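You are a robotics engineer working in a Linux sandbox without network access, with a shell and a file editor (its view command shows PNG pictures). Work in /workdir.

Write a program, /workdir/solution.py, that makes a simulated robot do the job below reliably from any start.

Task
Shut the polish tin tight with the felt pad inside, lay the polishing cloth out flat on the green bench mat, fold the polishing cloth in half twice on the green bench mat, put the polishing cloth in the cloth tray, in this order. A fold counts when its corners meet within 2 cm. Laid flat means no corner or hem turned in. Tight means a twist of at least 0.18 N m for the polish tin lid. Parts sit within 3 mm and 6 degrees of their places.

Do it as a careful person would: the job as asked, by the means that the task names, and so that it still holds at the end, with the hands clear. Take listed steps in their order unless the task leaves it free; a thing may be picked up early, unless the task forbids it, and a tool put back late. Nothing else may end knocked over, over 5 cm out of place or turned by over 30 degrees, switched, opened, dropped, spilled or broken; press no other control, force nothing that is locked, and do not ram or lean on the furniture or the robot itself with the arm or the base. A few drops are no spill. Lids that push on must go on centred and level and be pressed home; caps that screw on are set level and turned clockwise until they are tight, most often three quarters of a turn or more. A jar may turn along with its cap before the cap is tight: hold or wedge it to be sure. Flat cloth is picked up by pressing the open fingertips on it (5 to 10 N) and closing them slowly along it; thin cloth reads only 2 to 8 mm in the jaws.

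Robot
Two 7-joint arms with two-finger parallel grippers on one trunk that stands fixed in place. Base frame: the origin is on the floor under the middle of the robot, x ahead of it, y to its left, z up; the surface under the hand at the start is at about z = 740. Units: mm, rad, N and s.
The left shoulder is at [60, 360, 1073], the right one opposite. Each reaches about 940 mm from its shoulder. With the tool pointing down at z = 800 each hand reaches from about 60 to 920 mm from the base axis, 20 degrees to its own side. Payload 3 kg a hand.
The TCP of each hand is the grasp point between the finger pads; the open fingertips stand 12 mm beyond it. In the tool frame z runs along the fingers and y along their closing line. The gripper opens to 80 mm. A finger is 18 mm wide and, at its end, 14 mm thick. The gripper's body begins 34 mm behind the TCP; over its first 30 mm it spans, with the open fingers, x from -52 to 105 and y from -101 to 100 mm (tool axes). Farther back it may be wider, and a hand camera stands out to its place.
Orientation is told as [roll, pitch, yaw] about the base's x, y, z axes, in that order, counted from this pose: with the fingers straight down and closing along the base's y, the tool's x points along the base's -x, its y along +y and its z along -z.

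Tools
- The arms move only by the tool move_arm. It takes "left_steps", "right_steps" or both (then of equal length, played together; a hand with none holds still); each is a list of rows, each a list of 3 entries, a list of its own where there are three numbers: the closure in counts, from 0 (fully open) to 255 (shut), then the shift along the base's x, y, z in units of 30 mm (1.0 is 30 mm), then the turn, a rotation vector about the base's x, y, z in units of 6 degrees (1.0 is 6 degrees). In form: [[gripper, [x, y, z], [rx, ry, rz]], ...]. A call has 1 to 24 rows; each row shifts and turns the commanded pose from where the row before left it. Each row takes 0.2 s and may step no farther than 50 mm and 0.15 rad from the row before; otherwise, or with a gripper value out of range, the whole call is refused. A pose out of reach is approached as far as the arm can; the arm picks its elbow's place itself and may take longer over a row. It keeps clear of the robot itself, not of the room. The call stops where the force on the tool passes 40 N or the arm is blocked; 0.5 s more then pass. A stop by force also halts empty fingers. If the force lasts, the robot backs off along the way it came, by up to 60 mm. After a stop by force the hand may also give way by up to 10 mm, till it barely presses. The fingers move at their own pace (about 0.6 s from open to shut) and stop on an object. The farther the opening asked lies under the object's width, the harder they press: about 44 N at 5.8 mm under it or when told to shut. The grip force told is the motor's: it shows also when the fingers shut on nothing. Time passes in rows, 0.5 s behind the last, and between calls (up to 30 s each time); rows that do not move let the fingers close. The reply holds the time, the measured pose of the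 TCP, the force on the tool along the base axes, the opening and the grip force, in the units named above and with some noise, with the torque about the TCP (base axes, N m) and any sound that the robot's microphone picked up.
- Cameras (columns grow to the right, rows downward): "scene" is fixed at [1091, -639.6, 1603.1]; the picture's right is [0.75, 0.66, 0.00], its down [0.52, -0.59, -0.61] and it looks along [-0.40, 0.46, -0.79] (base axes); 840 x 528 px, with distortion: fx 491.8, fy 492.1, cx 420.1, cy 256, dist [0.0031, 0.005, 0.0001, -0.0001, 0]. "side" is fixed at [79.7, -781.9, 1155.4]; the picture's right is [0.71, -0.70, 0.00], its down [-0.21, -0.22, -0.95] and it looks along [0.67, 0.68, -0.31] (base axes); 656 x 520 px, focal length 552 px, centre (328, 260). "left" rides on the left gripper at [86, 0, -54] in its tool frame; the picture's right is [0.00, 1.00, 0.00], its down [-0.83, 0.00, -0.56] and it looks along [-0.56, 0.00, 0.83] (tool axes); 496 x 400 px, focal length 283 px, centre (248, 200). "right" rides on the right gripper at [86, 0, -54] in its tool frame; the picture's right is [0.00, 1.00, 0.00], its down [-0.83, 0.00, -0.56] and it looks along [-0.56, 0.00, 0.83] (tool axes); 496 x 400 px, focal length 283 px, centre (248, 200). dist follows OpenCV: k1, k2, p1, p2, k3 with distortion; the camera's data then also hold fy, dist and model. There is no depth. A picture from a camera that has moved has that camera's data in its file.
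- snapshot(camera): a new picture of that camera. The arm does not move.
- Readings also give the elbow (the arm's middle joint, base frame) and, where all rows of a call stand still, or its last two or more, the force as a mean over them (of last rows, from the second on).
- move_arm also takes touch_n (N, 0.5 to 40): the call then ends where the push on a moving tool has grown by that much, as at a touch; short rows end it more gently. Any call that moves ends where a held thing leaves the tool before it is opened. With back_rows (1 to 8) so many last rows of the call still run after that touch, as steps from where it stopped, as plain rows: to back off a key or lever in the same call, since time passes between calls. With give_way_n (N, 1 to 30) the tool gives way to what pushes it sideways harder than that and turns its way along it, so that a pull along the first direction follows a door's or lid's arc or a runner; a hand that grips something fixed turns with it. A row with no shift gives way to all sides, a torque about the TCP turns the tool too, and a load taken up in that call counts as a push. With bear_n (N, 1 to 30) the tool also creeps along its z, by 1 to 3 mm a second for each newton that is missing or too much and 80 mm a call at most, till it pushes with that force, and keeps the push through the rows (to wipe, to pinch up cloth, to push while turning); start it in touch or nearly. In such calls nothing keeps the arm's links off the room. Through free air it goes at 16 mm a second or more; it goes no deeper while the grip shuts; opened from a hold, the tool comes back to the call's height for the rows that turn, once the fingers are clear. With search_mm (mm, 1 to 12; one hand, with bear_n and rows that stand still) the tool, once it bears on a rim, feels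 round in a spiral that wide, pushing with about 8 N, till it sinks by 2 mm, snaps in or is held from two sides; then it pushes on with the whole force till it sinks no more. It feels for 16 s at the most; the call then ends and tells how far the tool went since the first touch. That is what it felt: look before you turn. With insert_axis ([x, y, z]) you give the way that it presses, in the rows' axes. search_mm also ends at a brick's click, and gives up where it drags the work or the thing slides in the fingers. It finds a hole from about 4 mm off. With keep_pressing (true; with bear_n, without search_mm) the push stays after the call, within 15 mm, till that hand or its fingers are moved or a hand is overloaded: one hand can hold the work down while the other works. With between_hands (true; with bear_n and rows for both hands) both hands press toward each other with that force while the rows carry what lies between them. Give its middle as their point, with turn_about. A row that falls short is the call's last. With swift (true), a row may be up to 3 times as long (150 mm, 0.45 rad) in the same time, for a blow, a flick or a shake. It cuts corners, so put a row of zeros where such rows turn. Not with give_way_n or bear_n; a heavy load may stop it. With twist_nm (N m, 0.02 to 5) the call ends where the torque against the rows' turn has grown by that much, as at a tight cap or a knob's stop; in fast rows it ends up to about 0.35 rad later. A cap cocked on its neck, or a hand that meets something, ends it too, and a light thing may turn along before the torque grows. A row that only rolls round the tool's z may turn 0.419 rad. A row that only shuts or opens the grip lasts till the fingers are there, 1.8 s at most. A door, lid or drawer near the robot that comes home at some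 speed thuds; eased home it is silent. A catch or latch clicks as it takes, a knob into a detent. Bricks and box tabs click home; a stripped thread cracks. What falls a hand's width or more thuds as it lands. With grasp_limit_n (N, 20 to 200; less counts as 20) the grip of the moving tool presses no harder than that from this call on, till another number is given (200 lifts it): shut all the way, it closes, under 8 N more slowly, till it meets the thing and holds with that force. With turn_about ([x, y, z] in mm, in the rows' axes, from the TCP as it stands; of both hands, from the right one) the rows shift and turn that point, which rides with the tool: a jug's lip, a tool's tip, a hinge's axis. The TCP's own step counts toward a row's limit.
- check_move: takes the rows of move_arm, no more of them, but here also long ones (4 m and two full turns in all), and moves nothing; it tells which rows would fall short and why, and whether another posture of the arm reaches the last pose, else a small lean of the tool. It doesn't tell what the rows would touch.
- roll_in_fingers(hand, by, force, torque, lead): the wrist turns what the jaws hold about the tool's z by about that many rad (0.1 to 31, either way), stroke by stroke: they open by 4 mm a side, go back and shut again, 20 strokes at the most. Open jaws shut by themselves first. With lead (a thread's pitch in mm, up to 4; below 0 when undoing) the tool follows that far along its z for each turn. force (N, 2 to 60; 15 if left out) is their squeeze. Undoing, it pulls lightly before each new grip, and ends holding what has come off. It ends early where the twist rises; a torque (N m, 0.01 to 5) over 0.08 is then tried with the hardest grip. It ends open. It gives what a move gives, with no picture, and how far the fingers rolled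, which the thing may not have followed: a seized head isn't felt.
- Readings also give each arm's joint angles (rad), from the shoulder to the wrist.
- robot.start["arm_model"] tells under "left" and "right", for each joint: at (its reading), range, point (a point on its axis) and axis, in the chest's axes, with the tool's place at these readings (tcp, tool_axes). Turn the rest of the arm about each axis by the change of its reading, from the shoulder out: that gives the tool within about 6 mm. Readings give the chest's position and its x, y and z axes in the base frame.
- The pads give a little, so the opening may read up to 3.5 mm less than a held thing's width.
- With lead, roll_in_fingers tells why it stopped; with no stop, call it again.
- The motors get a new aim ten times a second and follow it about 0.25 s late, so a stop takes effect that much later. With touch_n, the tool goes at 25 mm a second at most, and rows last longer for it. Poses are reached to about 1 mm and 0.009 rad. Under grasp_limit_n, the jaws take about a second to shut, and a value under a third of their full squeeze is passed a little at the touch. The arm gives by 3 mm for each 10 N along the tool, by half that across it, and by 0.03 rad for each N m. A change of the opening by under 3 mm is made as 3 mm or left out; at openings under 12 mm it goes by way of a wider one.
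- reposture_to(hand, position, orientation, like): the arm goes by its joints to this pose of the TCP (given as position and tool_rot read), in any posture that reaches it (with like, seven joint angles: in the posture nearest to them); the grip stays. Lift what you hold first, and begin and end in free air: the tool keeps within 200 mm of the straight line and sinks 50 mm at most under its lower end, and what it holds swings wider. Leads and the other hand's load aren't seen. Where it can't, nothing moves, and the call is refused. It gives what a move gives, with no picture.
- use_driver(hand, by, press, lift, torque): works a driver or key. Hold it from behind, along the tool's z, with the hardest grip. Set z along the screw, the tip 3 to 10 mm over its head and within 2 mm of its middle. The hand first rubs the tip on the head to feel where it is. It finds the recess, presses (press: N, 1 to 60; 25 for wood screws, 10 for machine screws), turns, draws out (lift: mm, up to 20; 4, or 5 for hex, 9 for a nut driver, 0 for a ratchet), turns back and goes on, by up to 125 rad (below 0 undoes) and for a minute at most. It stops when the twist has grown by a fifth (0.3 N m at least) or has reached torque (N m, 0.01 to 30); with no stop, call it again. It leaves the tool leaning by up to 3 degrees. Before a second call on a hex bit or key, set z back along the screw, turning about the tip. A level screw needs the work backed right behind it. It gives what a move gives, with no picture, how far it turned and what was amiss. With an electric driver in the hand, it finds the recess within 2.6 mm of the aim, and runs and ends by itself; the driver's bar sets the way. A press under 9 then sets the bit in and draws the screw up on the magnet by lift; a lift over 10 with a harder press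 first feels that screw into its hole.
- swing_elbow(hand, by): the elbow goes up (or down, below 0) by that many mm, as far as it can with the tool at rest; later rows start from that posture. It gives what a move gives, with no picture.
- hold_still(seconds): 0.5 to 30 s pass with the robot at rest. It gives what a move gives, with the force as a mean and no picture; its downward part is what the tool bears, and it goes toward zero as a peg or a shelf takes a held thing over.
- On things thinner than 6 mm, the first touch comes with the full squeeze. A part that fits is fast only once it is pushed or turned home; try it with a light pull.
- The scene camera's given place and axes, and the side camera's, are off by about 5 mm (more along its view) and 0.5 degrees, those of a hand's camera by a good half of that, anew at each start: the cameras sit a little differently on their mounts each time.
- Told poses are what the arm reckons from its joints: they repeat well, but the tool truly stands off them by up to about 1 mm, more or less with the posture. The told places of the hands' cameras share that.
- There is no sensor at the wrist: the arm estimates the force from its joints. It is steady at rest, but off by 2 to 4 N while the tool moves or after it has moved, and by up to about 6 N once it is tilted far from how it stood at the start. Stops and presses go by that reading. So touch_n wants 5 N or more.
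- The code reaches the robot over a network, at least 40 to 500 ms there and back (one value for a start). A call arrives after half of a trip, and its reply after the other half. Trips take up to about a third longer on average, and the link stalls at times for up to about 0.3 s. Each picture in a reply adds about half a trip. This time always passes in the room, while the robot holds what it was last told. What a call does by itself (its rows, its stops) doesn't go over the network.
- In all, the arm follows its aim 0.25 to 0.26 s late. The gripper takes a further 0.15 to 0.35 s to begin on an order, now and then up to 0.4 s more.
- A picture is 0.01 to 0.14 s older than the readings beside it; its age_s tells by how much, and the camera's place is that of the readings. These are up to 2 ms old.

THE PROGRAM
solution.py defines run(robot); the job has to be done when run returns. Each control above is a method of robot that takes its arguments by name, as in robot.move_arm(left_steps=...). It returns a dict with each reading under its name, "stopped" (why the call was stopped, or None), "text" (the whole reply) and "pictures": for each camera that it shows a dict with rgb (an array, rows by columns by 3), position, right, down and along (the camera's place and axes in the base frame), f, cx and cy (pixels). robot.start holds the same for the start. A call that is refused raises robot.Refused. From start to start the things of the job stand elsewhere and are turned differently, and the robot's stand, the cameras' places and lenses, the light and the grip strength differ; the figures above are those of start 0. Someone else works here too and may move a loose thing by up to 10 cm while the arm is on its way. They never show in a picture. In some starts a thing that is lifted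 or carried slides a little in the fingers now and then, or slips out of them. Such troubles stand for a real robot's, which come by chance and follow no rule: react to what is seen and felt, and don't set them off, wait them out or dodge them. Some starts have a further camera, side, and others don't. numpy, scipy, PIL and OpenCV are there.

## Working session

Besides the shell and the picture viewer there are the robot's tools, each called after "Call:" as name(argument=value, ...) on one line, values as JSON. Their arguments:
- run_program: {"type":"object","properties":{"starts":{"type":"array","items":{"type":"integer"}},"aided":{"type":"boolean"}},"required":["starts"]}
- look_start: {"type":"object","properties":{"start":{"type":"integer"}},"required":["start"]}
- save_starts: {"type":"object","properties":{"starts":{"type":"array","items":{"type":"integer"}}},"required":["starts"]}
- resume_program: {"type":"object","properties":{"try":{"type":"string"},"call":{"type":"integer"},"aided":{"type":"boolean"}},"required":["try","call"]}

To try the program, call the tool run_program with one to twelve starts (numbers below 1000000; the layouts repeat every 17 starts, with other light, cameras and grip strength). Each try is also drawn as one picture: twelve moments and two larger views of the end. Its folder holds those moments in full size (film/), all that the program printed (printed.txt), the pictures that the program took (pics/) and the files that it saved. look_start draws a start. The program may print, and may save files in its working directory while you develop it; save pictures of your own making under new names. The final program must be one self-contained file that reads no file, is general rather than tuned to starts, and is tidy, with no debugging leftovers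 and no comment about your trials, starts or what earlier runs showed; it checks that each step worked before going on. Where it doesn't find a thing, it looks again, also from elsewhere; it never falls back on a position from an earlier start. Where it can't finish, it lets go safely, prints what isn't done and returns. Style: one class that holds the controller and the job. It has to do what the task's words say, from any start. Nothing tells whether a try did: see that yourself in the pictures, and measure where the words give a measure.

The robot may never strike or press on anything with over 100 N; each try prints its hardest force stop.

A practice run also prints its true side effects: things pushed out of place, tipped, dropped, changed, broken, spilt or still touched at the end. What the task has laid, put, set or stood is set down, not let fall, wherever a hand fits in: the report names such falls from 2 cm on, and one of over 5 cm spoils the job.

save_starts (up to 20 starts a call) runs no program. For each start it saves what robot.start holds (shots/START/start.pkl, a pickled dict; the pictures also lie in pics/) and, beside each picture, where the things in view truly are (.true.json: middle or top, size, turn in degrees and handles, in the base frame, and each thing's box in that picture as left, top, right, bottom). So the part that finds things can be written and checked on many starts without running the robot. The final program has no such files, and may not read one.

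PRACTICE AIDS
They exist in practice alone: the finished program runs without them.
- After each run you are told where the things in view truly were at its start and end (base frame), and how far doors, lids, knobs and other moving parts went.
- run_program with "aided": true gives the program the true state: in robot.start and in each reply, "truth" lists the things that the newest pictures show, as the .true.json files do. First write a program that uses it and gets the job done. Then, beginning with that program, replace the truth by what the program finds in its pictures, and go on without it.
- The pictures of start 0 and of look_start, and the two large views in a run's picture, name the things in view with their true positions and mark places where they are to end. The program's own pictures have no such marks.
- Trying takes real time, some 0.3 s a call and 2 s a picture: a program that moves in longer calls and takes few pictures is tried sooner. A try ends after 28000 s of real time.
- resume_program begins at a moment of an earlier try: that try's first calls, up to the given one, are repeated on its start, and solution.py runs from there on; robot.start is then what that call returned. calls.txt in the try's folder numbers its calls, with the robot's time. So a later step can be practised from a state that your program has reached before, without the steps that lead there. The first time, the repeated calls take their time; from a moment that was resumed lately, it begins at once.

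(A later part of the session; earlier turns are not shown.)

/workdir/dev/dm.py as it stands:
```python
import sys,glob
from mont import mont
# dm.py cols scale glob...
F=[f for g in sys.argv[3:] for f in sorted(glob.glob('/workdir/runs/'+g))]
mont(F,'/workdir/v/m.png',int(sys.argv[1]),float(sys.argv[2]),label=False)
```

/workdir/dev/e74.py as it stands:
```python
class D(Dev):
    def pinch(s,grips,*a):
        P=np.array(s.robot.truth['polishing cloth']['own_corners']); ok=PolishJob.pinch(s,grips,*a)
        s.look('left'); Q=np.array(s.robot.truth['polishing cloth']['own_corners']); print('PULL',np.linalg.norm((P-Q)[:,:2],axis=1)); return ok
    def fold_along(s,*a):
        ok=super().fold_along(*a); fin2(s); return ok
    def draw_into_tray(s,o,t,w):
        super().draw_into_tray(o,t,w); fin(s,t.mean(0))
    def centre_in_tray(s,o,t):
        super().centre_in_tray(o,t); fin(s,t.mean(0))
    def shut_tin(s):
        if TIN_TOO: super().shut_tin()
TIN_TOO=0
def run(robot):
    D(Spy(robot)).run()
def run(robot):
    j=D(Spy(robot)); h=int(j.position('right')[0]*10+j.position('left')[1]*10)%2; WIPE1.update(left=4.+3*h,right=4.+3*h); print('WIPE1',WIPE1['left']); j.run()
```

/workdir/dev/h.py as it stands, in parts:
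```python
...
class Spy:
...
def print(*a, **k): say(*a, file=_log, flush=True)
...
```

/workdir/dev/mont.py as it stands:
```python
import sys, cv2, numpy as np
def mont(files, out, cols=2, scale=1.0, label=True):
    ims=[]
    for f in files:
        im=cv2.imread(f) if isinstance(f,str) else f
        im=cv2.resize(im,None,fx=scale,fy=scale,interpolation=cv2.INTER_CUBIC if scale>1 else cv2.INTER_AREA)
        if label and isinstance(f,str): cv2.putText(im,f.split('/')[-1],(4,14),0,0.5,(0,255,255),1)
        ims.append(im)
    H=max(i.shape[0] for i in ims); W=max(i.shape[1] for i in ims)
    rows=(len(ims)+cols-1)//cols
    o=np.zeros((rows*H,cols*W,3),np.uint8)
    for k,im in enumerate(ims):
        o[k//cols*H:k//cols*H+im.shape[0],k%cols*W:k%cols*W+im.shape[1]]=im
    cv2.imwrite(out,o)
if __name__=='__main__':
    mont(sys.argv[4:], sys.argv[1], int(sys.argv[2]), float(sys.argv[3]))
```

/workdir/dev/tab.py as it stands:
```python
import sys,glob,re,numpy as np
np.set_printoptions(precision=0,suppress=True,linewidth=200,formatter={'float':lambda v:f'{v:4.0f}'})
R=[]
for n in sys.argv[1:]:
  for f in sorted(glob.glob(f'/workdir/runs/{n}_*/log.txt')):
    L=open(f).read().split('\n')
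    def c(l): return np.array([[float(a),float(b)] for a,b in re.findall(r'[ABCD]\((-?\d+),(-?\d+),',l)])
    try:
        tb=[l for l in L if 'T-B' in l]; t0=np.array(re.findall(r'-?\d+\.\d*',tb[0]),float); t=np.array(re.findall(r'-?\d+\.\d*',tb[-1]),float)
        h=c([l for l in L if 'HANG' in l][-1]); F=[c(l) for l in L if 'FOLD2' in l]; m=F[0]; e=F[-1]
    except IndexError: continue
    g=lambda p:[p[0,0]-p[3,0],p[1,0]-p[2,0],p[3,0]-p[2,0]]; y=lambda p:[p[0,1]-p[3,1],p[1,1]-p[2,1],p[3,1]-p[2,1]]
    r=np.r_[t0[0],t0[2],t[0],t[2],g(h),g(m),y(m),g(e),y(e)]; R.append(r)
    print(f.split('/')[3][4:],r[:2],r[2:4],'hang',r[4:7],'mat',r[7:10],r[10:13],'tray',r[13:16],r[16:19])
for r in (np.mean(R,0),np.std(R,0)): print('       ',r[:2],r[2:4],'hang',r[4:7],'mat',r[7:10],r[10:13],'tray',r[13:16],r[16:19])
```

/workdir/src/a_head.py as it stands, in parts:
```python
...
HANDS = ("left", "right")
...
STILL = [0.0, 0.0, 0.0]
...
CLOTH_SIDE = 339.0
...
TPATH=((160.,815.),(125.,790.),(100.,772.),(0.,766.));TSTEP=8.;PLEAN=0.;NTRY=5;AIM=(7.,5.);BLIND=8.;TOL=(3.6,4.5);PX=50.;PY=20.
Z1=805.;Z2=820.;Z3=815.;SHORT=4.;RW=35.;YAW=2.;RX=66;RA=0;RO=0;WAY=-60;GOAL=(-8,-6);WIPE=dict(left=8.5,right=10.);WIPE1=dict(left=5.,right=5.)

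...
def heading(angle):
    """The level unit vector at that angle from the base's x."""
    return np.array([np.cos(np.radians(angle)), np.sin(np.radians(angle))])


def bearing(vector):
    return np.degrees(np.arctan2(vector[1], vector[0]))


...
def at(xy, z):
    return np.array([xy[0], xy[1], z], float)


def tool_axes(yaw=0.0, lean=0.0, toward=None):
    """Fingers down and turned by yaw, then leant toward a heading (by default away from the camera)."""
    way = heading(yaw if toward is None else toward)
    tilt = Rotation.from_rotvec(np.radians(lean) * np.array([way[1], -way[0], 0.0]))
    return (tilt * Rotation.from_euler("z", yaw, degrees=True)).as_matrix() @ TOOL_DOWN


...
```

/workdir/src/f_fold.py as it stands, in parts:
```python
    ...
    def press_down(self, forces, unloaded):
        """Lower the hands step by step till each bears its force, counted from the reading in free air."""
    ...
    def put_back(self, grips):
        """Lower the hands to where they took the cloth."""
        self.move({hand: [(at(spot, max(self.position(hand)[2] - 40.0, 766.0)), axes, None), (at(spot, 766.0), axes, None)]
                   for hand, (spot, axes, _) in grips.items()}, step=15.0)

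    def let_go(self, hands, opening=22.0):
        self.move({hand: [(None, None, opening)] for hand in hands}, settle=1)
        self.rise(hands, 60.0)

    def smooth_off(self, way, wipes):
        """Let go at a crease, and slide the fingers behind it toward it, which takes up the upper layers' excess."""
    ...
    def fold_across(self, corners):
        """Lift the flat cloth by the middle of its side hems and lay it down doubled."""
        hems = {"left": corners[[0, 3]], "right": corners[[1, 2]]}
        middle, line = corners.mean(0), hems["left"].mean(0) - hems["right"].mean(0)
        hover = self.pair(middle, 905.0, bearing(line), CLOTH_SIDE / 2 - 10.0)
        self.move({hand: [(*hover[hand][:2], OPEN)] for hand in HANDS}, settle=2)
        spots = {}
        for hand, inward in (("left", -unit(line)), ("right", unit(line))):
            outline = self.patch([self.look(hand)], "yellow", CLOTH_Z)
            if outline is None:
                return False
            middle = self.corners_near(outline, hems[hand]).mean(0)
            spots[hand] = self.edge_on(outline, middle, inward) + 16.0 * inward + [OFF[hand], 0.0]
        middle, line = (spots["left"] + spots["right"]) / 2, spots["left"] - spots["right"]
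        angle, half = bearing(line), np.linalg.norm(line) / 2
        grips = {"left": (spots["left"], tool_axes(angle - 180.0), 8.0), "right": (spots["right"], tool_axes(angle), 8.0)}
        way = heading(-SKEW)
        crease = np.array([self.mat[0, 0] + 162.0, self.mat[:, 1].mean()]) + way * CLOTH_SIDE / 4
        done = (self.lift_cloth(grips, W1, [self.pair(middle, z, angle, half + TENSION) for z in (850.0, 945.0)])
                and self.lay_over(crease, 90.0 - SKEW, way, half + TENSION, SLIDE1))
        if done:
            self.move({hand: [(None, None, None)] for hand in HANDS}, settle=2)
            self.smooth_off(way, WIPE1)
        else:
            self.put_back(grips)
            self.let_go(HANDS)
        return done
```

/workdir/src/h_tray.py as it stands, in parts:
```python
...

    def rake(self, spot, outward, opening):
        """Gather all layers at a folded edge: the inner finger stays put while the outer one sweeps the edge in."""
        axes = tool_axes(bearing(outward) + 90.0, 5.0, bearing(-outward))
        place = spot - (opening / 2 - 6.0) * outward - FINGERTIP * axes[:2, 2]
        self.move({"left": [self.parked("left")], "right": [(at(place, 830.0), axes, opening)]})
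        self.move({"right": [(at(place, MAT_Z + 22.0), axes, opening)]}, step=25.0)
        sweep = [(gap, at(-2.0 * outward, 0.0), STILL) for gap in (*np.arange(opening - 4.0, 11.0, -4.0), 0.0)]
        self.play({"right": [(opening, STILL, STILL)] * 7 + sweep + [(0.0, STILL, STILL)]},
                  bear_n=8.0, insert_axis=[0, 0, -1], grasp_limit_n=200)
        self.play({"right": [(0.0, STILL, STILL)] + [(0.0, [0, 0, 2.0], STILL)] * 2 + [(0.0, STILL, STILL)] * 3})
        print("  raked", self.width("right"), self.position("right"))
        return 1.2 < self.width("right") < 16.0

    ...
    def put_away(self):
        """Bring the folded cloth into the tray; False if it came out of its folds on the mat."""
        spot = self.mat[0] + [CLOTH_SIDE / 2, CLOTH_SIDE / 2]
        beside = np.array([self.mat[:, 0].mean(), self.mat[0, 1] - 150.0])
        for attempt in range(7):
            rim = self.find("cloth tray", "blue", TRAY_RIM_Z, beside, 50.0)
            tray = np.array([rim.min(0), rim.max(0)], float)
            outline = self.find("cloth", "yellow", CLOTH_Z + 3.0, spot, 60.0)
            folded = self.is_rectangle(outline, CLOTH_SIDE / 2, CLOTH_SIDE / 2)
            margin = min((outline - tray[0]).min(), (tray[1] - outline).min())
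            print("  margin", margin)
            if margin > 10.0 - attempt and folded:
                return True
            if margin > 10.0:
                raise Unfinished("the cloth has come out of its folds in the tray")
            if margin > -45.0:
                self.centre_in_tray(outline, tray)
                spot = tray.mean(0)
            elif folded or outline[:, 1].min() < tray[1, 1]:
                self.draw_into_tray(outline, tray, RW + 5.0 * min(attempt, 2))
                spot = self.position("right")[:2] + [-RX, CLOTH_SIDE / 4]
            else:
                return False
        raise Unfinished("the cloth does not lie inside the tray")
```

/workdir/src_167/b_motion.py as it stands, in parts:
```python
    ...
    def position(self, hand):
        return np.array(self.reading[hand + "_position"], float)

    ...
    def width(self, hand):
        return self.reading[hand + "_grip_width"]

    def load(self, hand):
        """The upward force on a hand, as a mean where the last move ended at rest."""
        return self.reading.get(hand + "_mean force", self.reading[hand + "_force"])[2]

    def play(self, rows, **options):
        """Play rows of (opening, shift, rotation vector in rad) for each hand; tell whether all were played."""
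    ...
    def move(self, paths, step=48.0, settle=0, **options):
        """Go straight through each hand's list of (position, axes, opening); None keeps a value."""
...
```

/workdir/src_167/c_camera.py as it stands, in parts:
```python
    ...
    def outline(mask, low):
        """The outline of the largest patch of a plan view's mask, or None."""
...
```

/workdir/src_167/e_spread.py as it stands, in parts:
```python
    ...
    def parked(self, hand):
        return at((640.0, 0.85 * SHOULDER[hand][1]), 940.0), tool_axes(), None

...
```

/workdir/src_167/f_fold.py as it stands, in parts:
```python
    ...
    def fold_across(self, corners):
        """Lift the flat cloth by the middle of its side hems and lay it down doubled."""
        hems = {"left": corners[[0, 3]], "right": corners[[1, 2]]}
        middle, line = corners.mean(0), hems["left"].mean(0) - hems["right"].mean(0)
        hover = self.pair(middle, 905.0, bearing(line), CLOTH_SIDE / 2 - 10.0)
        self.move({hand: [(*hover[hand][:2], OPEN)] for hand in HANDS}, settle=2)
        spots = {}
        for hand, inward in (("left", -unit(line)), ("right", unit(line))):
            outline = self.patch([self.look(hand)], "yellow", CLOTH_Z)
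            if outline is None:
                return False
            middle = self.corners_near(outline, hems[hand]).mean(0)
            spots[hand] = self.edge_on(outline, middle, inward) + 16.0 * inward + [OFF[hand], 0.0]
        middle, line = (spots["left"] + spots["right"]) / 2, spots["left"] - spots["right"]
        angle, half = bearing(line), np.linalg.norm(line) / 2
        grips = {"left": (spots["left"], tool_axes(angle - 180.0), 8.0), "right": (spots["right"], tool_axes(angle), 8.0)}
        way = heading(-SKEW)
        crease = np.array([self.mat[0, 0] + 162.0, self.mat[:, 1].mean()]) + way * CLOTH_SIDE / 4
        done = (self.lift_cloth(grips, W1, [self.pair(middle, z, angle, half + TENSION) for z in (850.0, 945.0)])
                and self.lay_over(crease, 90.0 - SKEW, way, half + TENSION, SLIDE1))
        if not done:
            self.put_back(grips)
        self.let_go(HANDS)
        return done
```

Call:
run_program(starts=[130,131,132,133,134,135,136,137,138,139,140,141], aided=true)

```text
start 130: the program ran to its end; ended at 365 s after 157 calls; force stops 0; side effects: none; picture: runs/169_start130/film.png
truly, at the start (base frame, mm): polish tin middle [745.0, 230.0, 760.0], turned -119.0 degrees; felt pad middle [833.0, 360.0, 746.0], turned -63.0 degrees; polish tin lid middle [849.0, 232.0, 746.0], turned -77.0 degrees; polishing cloth middle [765.0, -29.0, 759.0], its own corners [[660.0, 30.0, 745.0], [696.0, -147.0, 745.0], [853.0, -96.0, 745.0], [822.0, 88.0, 745.0]], 33% lying open; green bench mat top [765.0, -50.0, 744.0], turned -90.0 degrees; cloth tray top [765.0, -415.0, 744.0], turned -90.0 degrees; cloth tray middle [765.0, -415.0, 755.0], turned -90.0 degrees
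truly, at the end (base frame, mm): polish tin middle [745.0, 230.0, 760.0], turned -119.0 degrees; felt pad middle [833.0, 360.0, 746.0], turned -63.0 degrees; polish tin lid middle [849.0, 232.0, 746.0], turned -77.0 degrees; polishing cloth middle [763.0, -415.0, 749.0], its own corners [[686.0, -337.0, 750.0], [682.0, -332.0, 746.0], [691.0, -328.0, 747.0], [689.0, -328.0, 748.0]], 26% lying open; green bench mat top [765.0, -50.0, 744.0], turned -90.0 degrees; cloth tray top [765.0, -415.0, 744.0], turned -90.0 degrees; cloth tray middle [765.0, -415.0, 755.0], turned -90.0 degrees

start 131: the program ran to its end; ended at 252 s after 128 calls; force stops 0; side effects: none; picture: runs/169_start131/film.png
truly, at the start (base frame, mm): polish tin middle [654.0, 242.0, 760.0], turned -108.0 degrees; felt pad middle [735.0, 303.0, 746.0], turned -108.0 degrees; polish tin lid middle [850.0, 252.0, 746.0], turned -105.0 degrees; polishing cloth middle [765.0, -29.0, 759.0], its own corners [[660.0, 30.0, 745.0], [696.0, -147.0, 745.0], [853.0, -96.0, 745.0], [822.0, 88.0, 745.0]], 33% lying open; green bench mat top [765.0, -50.0, 744.0], turned -90.0 degrees; cloth tray top [765.0, -415.0, 744.0], turned -90.0 degrees; cloth tray middle [765.0, -415.0, 755.0], turned -90.0 degrees; scrap tray middle [735.0, 890.0, 757.0], turned -90.0 degrees
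truly, at the end (base frame, mm): polish tin middle [654.0, 242.0, 760.0], turned -108.0 degrees; felt pad middle [735.0, 303.0, 746.0], turned -108.0 degrees; polish tin lid middle [850.0, 252.0, 746.0], turned -105.0 degrees; polishing cloth middle [773.0, -406.0, 750.0], its own corners [[695.0, -325.0, 751.0], [701.0, -311.0, 746.0], [717.0, -311.0, 747.0], [716.0, -310.0, 748.0]], 27% lying open; green bench mat top [765.0, -50.0, 744.0], turned -90.0 degrees; cloth tray top [765.0, -415.0, 744.0], turned -90.0 degrees; cloth tray middle [765.0, -415.0, 755.0], turned -90.0 degrees

start 132: the program ran to its end; ended at 285 s after 157 calls; force stops 2, the hardest at 40 N; side effects: none; picture: runs/169_start132/film.png
truly, at the start (base frame, mm): polish tin middle [729.0, 239.0, 760.0], turned -95.0 degrees; felt pad middle [846.0, 340.0, 746.0], turned -59.0 degrees; polish tin lid middle [824.0, 233.0, 746.0], turned -81.0 degrees; polishing cloth middle [765.0, -29.0, 759.0], its own corners [[660.0, 30.0, 745.0], [696.0, -147.0, 745.0], [853.0, -97.0, 745.0], [822.0, 87.0, 745.0]], 33% lying open; green bench mat top [765.0, -50.0, 744.0], turned -90.0 degrees; cloth tray top [765.0, -415.0, 744.0], turned -90.0 degrees; cloth tray middle [765.0, -415.0, 755.0], turned -90.0 degrees
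truly, at the end (base frame, mm): polish tin middle [729.0, 239.0, 760.0], turned -95.0 degrees; felt pad middle [846.0, 340.0, 746.0], turned -59.0 degrees; polish tin lid middle [824.0, 233.0, 746.0], turned -81.0 degrees; polishing cloth middle [775.0, -420.0, 749.0], its own corners [[690.0, -343.0, 747.0], [702.0, -328.0, 745.0], [712.0, -330.0, 747.0], [712.0, -328.0, 749.0]], 27% lying open; green bench mat top [765.0, -50.0, 744.0], turned -90.0 degrees; cloth tray top [765.0, -415.0, 744.0], turned -90.0 degrees; cloth tray middle [765.0, -415.0, 755.0], turned -90.0 degrees

start 133: the program ran to its end; ended at 278 s after 143 calls; force stops 0; side effects: none; picture: runs/169_start133/film.png
truly, at the start (base frame, mm): polish tin middle [645.0, 238.0, 760.0], turned -65.0 degrees; felt pad middle [679.0, 353.0, 746.0], turned -54.0 degrees; polish tin lid middle [832.0, 255.0, 746.0], turned -79.0 degrees; polishing cloth middle [765.0, -29.0, 759.0], its own corners [[660.0, 30.0, 745.0], [696.0, -147.0, 745.0], [853.0, -96.0, 745.0], [822.0, 88.0, 745.0]], 33% lying open; green bench mat top [765.0, -50.0, 744.0], turned -90.0 degrees; cloth tray top [765.0, -415.0, 744.0], turned -90.0 degrees; cloth tray middle [765.0, -415.0, 755.0], turned -90.0 degrees
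truly, at the end (base frame, mm): polish tin middle [645.0, 238.0, 760.0], turned -65.0 degrees; felt pad middle [679.0, 353.0, 746.0], turned -54.0 degrees; polish tin lid middle [832.0, 255.0, 746.0], turned -79.0 degrees; polishing cloth middle [770.0, -420.0, 750.0], its own corners [[699.0, -332.0, 750.0], [695.0, -331.0, 746.0], [706.0, -330.0, 747.0], [704.0, -328.0, 749.0]], 27% lying open; green bench mat top [765.0, -50.0, 744.0], turned -90.0 degrees; cloth tray top [765.0, -415.0, 744.0], turned -90.0 degrees; cloth tray middle [765.0, -415.0, 755.0], turned -90.0 degrees

start 134: the program ran to its end; ended at 350 s after 170 calls; force stops 0; side effects: none; picture: runs/169_start134/film.png
truly, at the start (base frame, mm): polish tin middle [726.0, 248.0, 760.0], turned -79.0 degrees; felt pad middle [793.0, 366.0, 746.0], turned -71.0 degrees; polish tin lid middle [855.0, 244.0, 746.0], turned -110.0 degrees; polishing cloth middle [765.0, -29.0, 759.0], its own corners [[660.0, 30.0, 745.0], [696.0, -147.0, 745.0], [853.0, -96.0, 745.0], [822.0, 88.0, 745.0]], 33% lying open; green bench mat top [765.0, -50.0, 744.0], turned -90.0 degrees; cloth tray top [765.0, -415.0, 744.0], turned -90.0 degrees
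truly, at the end (base frame, mm): polish tin middle [726.0, 248.0, 760.0], turned -79.0 degrees; felt pad middle [793.0, 366.0, 746.0], turned -71.0 degrees; polish tin lid middle [855.0, 244.0, 746.0], turned -110.0 degrees; polishing cloth middle [768.0, -425.0, 748.0], its own corners [[681.0, -345.0, 750.0], [684.0, -347.0, 746.0], [696.0, -344.0, 747.0], [687.0, -341.0, 748.0]], 27% lying open; green bench mat top [765.0, -50.0, 744.0], turned -90.0 degrees; cloth tray top [765.0, -415.0, 744.0], turned -90.0 degrees; cloth tray middle [765.0, -415.0, 755.0], turned -90.0 degrees

start 135: the program ran to its end; ended at 308 s after 157 calls; force stops 0; side effects: none; picture: runs/169_start135/film.png
truly, at the start (base frame, mm): polish tin middle [697.0, 284.0, 760.0], turned -88.0 degrees; felt pad middle [760.0, 357.0, 746.0], turned -83.0 degrees; polish tin lid middle [804.0, 240.0, 746.0], turned -113.0 degrees; polishing cloth middle [765.0, -29.0, 759.0], its own corners [[660.0, 30.0, 745.0], [696.0, -147.0, 745.0], [853.0, -97.0, 745.0], [822.0, 87.0, 745.0]], 33% lying open; green bench mat top [765.0, -50.0, 744.0], turned -90.0 degrees; cloth tray top [765.0, -415.0, 744.0], turned -90.0 degrees; cloth tray middle [765.0, -415.0, 755.0], turned -90.0 degrees
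truly, at the end (base frame, mm): polish tin middle [697.0, 284.0, 760.0], turned -88.0 degrees; felt pad middle [760.0, 357.0, 746.0], turned -83.0 degrees; polish tin lid middle [866.0, 232.0, 746.0], turned -106.0 degrees; polishing cloth middle [765.0, -416.0, 749.0], its own corners [[676.0, -346.0, 750.0], [684.0, -330.0, 746.0], [695.0, -329.0, 747.0], [693.0, -329.0, 749.0]], 27% lying open; green bench mat top [765.0, -50.0, 744.0], turned -90.0 degrees; cloth tray top [765.0, -415.0, 744.0], turned -90.0 degrees; cloth tray middle [765.0, -415.0, 755.0], turned -90.0 degrees

start 136: the program ran to its end; ended at 264 s after 138 calls; force stops 0; side effects: none; picture: runs/169_start136/film.png
truly, at the start (base frame, mm): polish tin middle [675.0, 250.0, 760.0], turned -78.0 degrees; felt pad middle [795.0, 379.0, 746.0], turned -65.0 degrees; polish tin lid middle [816.0, 239.0, 746.0], turned -101.0 degrees; polishing cloth middle [765.0, -29.0, 759.0], its own corners [[660.0, 30.0, 745.0], [696.0, -147.0, 745.0], [853.0, -97.0, 745.0], [822.0, 87.0, 745.0]], 33% lying open; green bench mat top [765.0, -50.0, 744.0], turned -90.0 degrees; cloth tray top [765.0, -415.0, 744.0], turned -90.0 degrees; cloth tray middle [765.0, -415.0, 755.0], turned -90.0 degrees
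truly, at the end (base frame, mm): polish tin middle [675.0, 250.0, 760.0], turned -78.0 degrees; felt pad middle [795.0, 379.0, 746.0], turned -65.0 degrees; polish tin lid middle [816.0, 239.0, 746.0], turned -101.0 degrees; polishing cloth middle [764.0, -408.0, 749.0], its own corners [[688.0, -328.0, 750.0], [685.0, -322.0, 745.0], [701.0, -313.0, 746.0], [699.0, -312.0, 748.0]], 27% lying open; green bench mat top [765.0, -50.0, 744.0], turned -90.0 degrees; cloth tray top [765.0, -415.0, 744.0], turned -90.0 degrees; cloth tray middle [765.0, -415.0, 755.0], turned -90.0 degrees

start 137: the program ran to its end; ended at 267 s after 146 calls; force stops 0; side effects: none; picture: runs/169_start137/film.png
truly, at the start (base frame, mm): polish tin middle [687.0, 235.0, 760.0], turned -112.0 degrees; felt pad middle [807.0, 321.0, 746.0], turned -122.0 degrees; polish tin lid middle [805.0, 237.0, 746.0], turned -76.0 degrees; polishing cloth middle [765.0, -29.0, 759.0], its own corners [[660.0, 30.0, 745.0], [696.0, -147.0, 745.0], [853.0, -97.0, 745.0], [822.0, 87.0, 745.0]], 33% lying open; green bench mat top [765.0, -50.0, 744.0], turned -90.0 degrees; cloth tray top [765.0, -415.0, 744.0], turned -90.0 degrees; cloth tray middle [765.0, -415.0, 755.0], turned -90.0 degrees
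truly, at the end (base frame, mm): polish tin middle [687.0, 235.0, 760.0], turned -112.0 degrees; felt pad middle [807.0, 321.0, 746.0], turned -122.0 degrees; polish tin lid middle [805.0, 237.0, 746.0], turned -76.0 degrees; polishing cloth middle [765.0, -413.0, 748.0], its own corners [[674.0, -334.0, 750.0], [687.0, -332.0, 745.0], [693.0, -330.0, 746.0], [686.0, -330.0, 748.0]], 27% lying open; green bench mat top [765.0, -50.0, 744.0], turned -90.0 degrees; cloth tray top [765.0, -415.0, 744.0], turned -90.0 degrees; cloth tray middle [765.0, -415.0, 755.0], turned -90.0 degrees

start 138: the program ran to its end; ended at 225 s after 124 calls; force stops 0; side effects: none; picture: runs/169_start138/film.png
truly, at the start (base frame, mm): polish tin middle [633.0, 241.0, 760.0], turned -107.0 degrees; felt pad middle [719.0, 248.0, 746.0], turned -114.0 degrees; polish tin lid middle [827.0, 230.0, 746.0], turned -102.0 degrees; polishing cloth middle [765.0, -29.0, 759.0], its own corners [[660.0, 30.0, 745.0], [696.0, -147.0, 745.0], [853.0, -96.0, 745.0], [822.0, 88.0, 745.0]], 33% lying open; green bench mat top [765.0, -50.0, 744.0], turned -90.0 degrees; cloth tray top [765.0, -415.0, 744.0], turned -90.0 degrees; cloth tray middle [765.0, -415.0, 755.0], turned -90.0 degrees
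truly, at the end (base frame, mm): polish tin middle [633.0, 241.0, 760.0], turned -107.0 degrees; felt pad middle [719.0, 248.0, 746.0], turned -114.0 degrees; polish tin lid middle [827.0, 230.0, 746.0], turned -102.0 degrees; polishing cloth middle [754.0, -416.0, 750.0], its own corners [[698.0, -330.0, 750.0], [666.0, -334.0, 745.0], [675.0, -325.0, 747.0], [699.0, -325.0, 749.0]], 27% lying open; green bench mat top [765.0, -50.0, 744.0], turned -90.0 degrees; cloth tray top [765.0, -415.0, 744.0], turned -90.0 degrees; cloth tray middle [765.0, -415.0, 755.0], turned -90.0 degrees

start 139: the program ran to its end; ended at 254 s after 136 calls; force stops 0; side effects: none; picture: runs/169_start139/film.png
truly, at the start (base frame, mm): polish tin middle [674.0, 214.0, 760.0], turned -89.0 degrees; felt pad middle [747.0, 285.0, 746.0], turned -83.0 degrees; polish tin lid middle [827.0, 219.0, 746.0], turned -91.0 degrees; polishing cloth middle [765.0, -29.0, 759.0], its own corners [[660.0, 30.0, 745.0], [696.0, -147.0, 745.0], [853.0, -96.0, 745.0], [822.0, 88.0, 745.0]], 33% lying open; green bench mat top [765.0, -50.0, 744.0], turned -90.0 degrees; cloth tray top [765.0, -415.0, 744.0], turned -90.0 degrees; cloth tray middle [765.0, -415.0, 755.0], turned -90.0 degrees
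truly, at the end (base frame, mm): polish tin middle [613.0, 253.0, 760.0], turned -91.0 degrees; felt pad middle [747.0, 285.0, 746.0], turned -83.0 degrees; polish tin lid middle [827.0, 219.0, 746.0], turned -91.0 degrees; polishing cloth middle [759.0, -417.0, 751.0], its own corners [[692.0, -344.0, 750.0], [677.0, -322.0, 745.0], [673.0, -323.0, 747.0], [700.0, -341.0, 748.0]], 28% lying open; green bench mat top [765.0, -50.0, 744.0], turned -90.0 degrees; cloth tray top [765.0, -415.0, 744.0], turned -90.0 degrees; cloth tray middle [765.0, -415.0, 755.0], turned -90.0 degrees

start 140: the program ran to its end; ended at 328 s after 175 calls; force stops 0; side effects: none; picture: runs/169_start140/film.png
truly, at the start (base frame, mm): polish tin middle [658.0, 248.0, 760.0], turned -102.0 degrees; felt pad middle [732.0, 352.0, 746.0], turned -63.0 degrees; polish tin lid middle [756.0, 230.0, 746.0], turned -118.0 degrees; polishing cloth middle [765.0, -29.0, 759.0], its own corners [[660.0, 30.0, 745.0], [696.0, -147.0, 745.0], [853.0, -96.0, 745.0], [822.0, 88.0, 745.0]], 33% lying open; green bench mat top [765.0, -50.0, 744.0], turned -90.0 degrees; cloth tray top [765.0, -415.0, 744.0], turned -90.0 degrees; cloth tray middle [765.0, -415.0, 755.0], turned -90.0 degrees
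truly, at the end (base frame, mm): polish tin middle [658.0, 248.0, 760.0], turned -102.0 degrees; felt pad middle [732.0, 352.0, 746.0], turned -63.0 degrees; polish tin lid middle [756.0, 230.0, 746.0], turned -118.0 degrees; polishing cloth middle [766.0, -404.0, 748.0], its own corners [[685.0, -314.0, 750.0], [699.0, -315.0, 746.0], [706.0, -313.0, 747.0], [699.0, -310.0, 748.0]], 28% lying open; green bench mat top [765.0, -50.0, 744.0], turned -90.0 degrees; cloth tray top [765.0, -415.0, 744.0], turned -90.0 degrees; cloth tray middle [765.0, -415.0, 755.0], turned -90.0 degrees

start 141: the program ran to its end; ended at 271 s after 138 calls; force stops 0; side effects: none; picture: runs/169_start141/film.png
truly, at the start (base frame, mm): polish tin middle [634.0, 258.0, 760.0], turned -80.0 degrees; felt pad middle [857.0, 350.0, 746.0], turned -60.0 degrees; polish tin lid middle [848.0, 232.0, 746.0], turned -92.0 degrees; polishing cloth middle [765.0, -29.0, 759.0], its own corners [[660.0, 30.0, 745.0], [696.0, -147.0, 745.0], [853.0, -96.0, 745.0], [822.0, 88.0, 745.0]], 33% lying open; green bench mat top [765.0, -50.0, 744.0], turned -90.0 degrees; cloth tray top [765.0, -415.0, 744.0], turned -90.0 degrees; cloth tray middle [765.0, -415.0, 755.0], turned -90.0 degrees
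truly, at the end (base frame, mm): polish tin middle [634.0, 258.0, 760.0], turned -80.0 degrees; felt pad middle [857.0, 350.0, 746.0], turned -60.0 degrees; polish tin lid middle [848.0, 232.0, 746.0], turned -92.0 degrees; polishing cloth middle [768.0, -405.0, 750.0], its own corners [[697.0, -324.0, 750.0], [702.0, -310.0, 745.0], [709.0, -310.0, 746.0], [702.0, -311.0, 748.0]], 27% lying open; green bench mat top [765.0, -50.0, 744.0], turned -90.0 degrees; cloth tray top [765.0, -415.0, 744.0], turned -90.0 degrees; cloth tray middle [765.0, -415.0, 755.0], turned -90.0 degrees
```

```bash
cd /workdir/dev; cat > sum.sh <<'E'
python tab.py $1; for r in /workdir/runs/$1_*; do L=$r/log.txt; echo $(basename $r | cut -c10-) $(grep WIPE1 $L) m$(grep -c ' match ' $L) e$(grep ' edges' $L | tail -1 | tr -d '[]' | awk '{printf "%.0f,%.0f",$3,$5}') w$(grep "pinched" $L | tail -1| sed 's/[^0-9. ]//g') $(grep PULL $L | tail -1 | sed -E 's/\.[0-9]*//g') max $(grep FOLD2 $L | awk '{print $NF}') $(grep -E 'raked|Stopped' $L | cut -c1-40 | awk '{print $1,$2}') $(grep -c 'stop=stop' $L)st $(grep -c 'left the tool' $L)slip; done; grep -l Traceback /workdir/runs/$1_*/printed.txt; python dm.py 8 0.6 "$1_*/d*_fold2.png" "$1_*/d*_tray.png"
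E
bash sum.sh 169
```

```text
start130 [  -5   -2] [  -5   -3] hang [   4   -6   -8] mat [  -1   -7   -6] [  -2   -8   -1] tray [  -2   -9   -2] [  -9   -5   -1]
start131 [  -3   -2] [  -3   -3] hang [  -8  -10  -10] mat [  -8   -9   -7] [  -2   -9    1] tray [ -19  -16   -1] [ -17   -3    0]
start132 [  -2   -5] [  -4   -4] hang [ -11   -8   -1] mat [ -13   -6    0] [  -2   -3    1] tray [ -19  -11   -1] [ -18    1    2]
start133 [  -4   -4] [  -3   -4] hang [   2   -5   -9] mat [  -1   -9   -7] [  -1   -4    1] tray [  -5  -11   -2] [  -5   -3    2]
start134 [  -2    0] [  -1   -5] hang [   2  -11  -11] mat [  -3  -11  -11] [   1   -5    4] tray [  -6  -12   -9] [  -5   -5    1]
start135 [  -1    2] [  -4   -4] hang [  -4   -6   -5] mat [  -9   -8   -4] [  -1   -3    0] tray [ -14  -10   -2] [ -19   -3   -1]
start136 [   2    2] [  -6   -5] hang [  -1   -7   -9] mat [  -6   -9   -6] [   0  -12    0] tray [  -9  -15   -2] [ -17  -11    0]
start137 [  -5   -2] [  -5   -2] hang [  -6   -4   -9] mat [ -11   -6  -12] [  -1   -1    1] tray [ -12   -6   -7] [  -6   -3   -1]
start138 [  -2   -0] [  -4   -7] hang [   0   -6   11] mat [  -2   -7   18] [  -1   -9    1] tray [   0   -8   24] [  -5  -10    3]
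start139 [  -3   -1] [  -2   -0] hang [  -7   19   11] mat [  -9   13    4] [   0   -2   -1] tray [  -8    4   30] [  -4    1  -14]
start140 [   1   -2] [  -6   -2] hang [  -6   -6   -9] mat [ -12   -6   -9] [  -3   -4    3] tray [ -13   -7   -8] [  -6   -3    2]
start141 [  -5   -3] [  -7   -3] hang [   2   -2  -10] mat [  -5   -4  -12] [   0   -2   -1] tray [  -3   -7   -7] [ -14   -1   -2]
        [  -2   -2] [  -4   -4] hang [  -3   -4   -5] mat [  -7   -6   -4] [  -1   -5    1] tray [  -9   -9    1] [ -10   -4   -1]
        [   2    2] [   2    2] hang [   5    7    8] mat [   4    6    8] [   1    3    1] tray [   6    5   12] [   6    4    4]
130 WIPE1 4.0 m2 e15,17 w 3.8 2.4 PULL [18 16 17 19] max 10.0 11.2 10.7 raked 12.5 0st 0slip
131 WIPE1 7.0 m2 e16,18 w 5.3 2.3 PULL [17 18 20 17] max 15.6 26.4 raked 10.1 0st 0slip
132 WIPE1 4.0 m2 e13,16 w 5.0 2.5 PULL [19 18 19 21] max 13.6 26.7 raked 12.0 2st 0slip
133 WIPE1 4.0 m2 e14,18 w 4.6 2.3 PULL [16 17 15 17] max 9.5 11.1 raked 6.1 0st 0slip
134 WIPE1 7.0 m2 e14,17 w 3.4 1.9 PULL [15 18 18 17] max 15.3 15.3 raked 10.3 0st 0slip
135 WIPE1 7.0 m2 e13,17 w 4.3 7.2 PULL [16 17 17 19] max 13.4 25.2 25.7 raked 11.2 0st 0slip
136 WIPE1 7.0 m2 e12,16 w 4.7 2.3 PULL [15 17 15 18] max 15.6 20.2 raked 4.3 0st 0slip
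137 WIPE1 4.0 m2 e15,18 w 5.9 2.3 PULL [14 15 16 17 ] max 23.5 19.4 19.8 raked 6.9 0st 0slip
138 WIPE1 7.0 m2 e14,17 w 4.8 2.3 PULL [15 19 20 16] max 27.0 34.4 raked 7.6 0st 0slip
139 WIPE1 7.0 m2 e17,18 w 6.2 1.6 PULL [21 15 16 17] max 18.2 32.2 32.5 raked 2.8 0st 0slip
140 WIPE1 7.0 m2 e16,18 w 6.5 8.8 PULL [16 12 12 19] max 21.6 21.2 raked 2.2 0st 0slip
141 WIPE1 4.0 m2 e14,17 w 5.0 6.7 PULL [17 17 17 20] max 17.4 18.9 raked 6.6 0st 0slip
```

View /workdir/v/m.png

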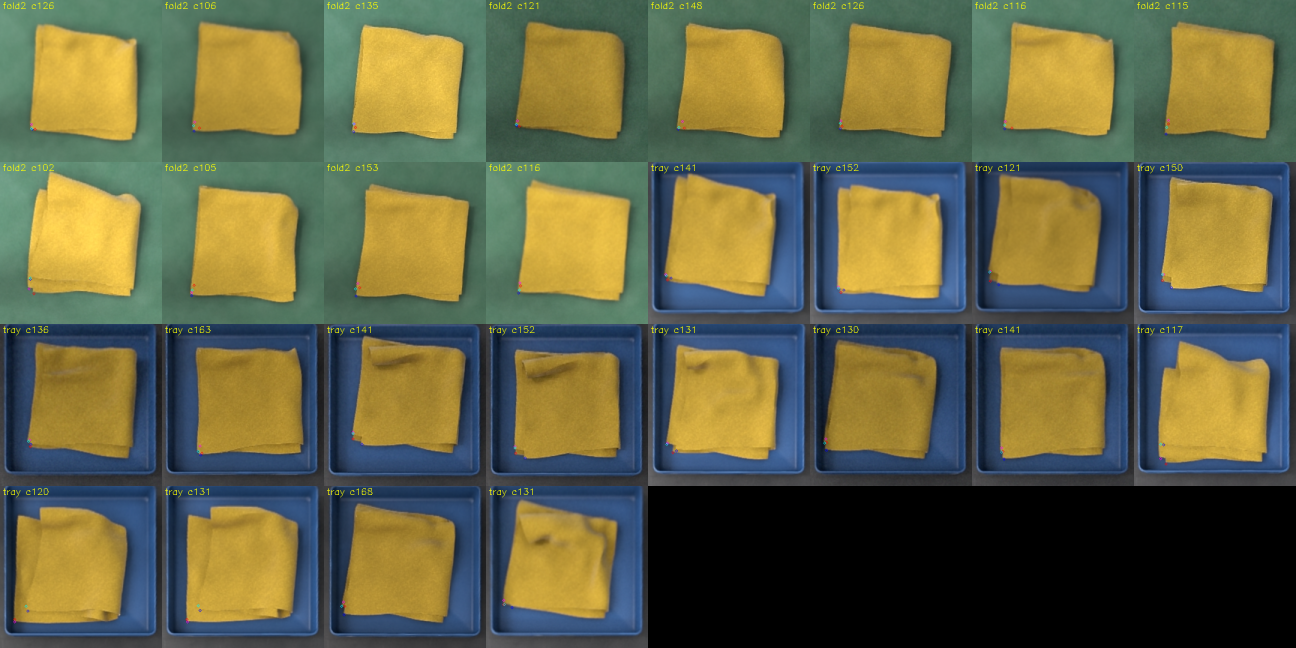

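```bash
cd /workdir; python - <<'E'
p='/workdir/src/f_fold.py'; s=open(p).read()
s=s.replace('''        if done:
            self.move({hand: [(None, None, None)] for hand in HANDS}, settle=2)
            self.smooth_off(way, WIPE1)
        else:
            self.put_back(grips)
            self.let_go(HANDS)
        return done
''','''        if not done:
            self.put_back(grips)
        self.let_go(HANDS)
        return done
''')
open(p,'w').write(s)
p='/workdir/src/h_tray.py'; s=open(p).read()
old=s[s.index("    def rake"):s.index("    def centre_in_tray")]
new='''    def take_corner(self, spot, way):
        """Squeeze the folded cloth's closed corner from both sides, the fingertips skimming the mat."""
        axes = tool_axes(bearing(way))
        self.move({"left": [self.parked("left")], "right": [(at(spot, 830.0), axes, SW)]})
        self.move({"right": [(at(spot, 790.0), axes, SW)]}, settle=3)
        unloaded = {"right": self.load("right")}
        self.move({"right": [(at(spot, 761.0), axes, SW)]}, step=10.0, settle=3)
        self.press_down({"right": 6.0}, unloaded)
        self.play({"right": [(SW, [0, 0, SUP], STILL)] + [(SW, STILL, STILL)] * 2 + [(0.0, STILL, STILL)]})
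        self.play({"right": [(0.0, STILL, STILL)] + [(0.0, [0, 0, 2.0], STILL)] * 2 + [(0.0, STILL, STILL)] * 3})
        print("  raked", self.width("right"), self.position("right"))
        return 1.2 < self.width("right") < 16.0

    def draw_into_tray(self, outline, tray, depth):
        """Draw the folded cloth by its closed corner over the tray's rim and let it go inside."""
        angle = (cv2.minAreaRect(outline)[2] + 55.0) % 90.0 - 55.0
        way, across = heading(angle - 45.0), heading(angle + 45.0)
        reach = (outline @ way).max()
        flanks = outline[np.abs(outline @ way - reach + 18.0) < 1.5] @ across
        print("  tray", tray.ravel(), "angle", angle)
        if self.take_corner((reach - depth) * way + (flanks.min() + flanks.max()) / 2 * across, way):
            start, goal = self.position("right"), tray.mean(0) + GOAL
            path = [(start + at(5.0 * way, 30.0), None, None), (at(start[:2] + 35.0 * way, Z1), None, None)]
            path *= bool(start[1] > tray[1, 1])
            path += [(at(goal - back * heading(WAY), z), tool_axes(YAW), None) for back, z in TPATH
                     if back == 0.0 or (goal - back * heading(WAY))[1] < start[1]]
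            self.move({"right": path}, step=TSTEP)
        self.let_go(["right"], 20.0)

'''
s=s.replace(old,new).replace("RW + 5.0 * min(attempt, 2))","12.0 + 4.0 * min(attempt, 2))").replace("[-RX, CLOTH_SIDE / 4]","[-60.0, CLOTH_SIDE / 4]")
open(p,'w').write(s)
p='/workdir/src/a_head.py'; s=open(p).read()
s=s.replace("RW=35.;YAW=2.;RX=66;","SW=58.;SUP=1.8;YAW=-43.;").replace("GOAL=(-8,-6)","GOAL=(62.,-84.)"); open(p,'w').write(s)
E
mv src/g_match.py src_167/g_match_kept.py; cd dev; sed -i '/^def run/,$d' e74.py; cat >> e74.py <<'E'
def run(robot):
    global SLIDE
    j=D(Spy(robot)); h=int(j.position('right')[0]*10+j.position('left')[1]*10)%2; SLIDE=(24.,48.)[h]; print('WIPE1',SLIDE); j.run()
E
./var.sh e74.py 103 'TIN_TOO=0'; grep -h "pinched" ../runs/167_*/log.txt | tail -3
```

```text
  pinched [2.7, 2.4]
  pinched [4.1, 7.8]
  pinched [1.9]
```

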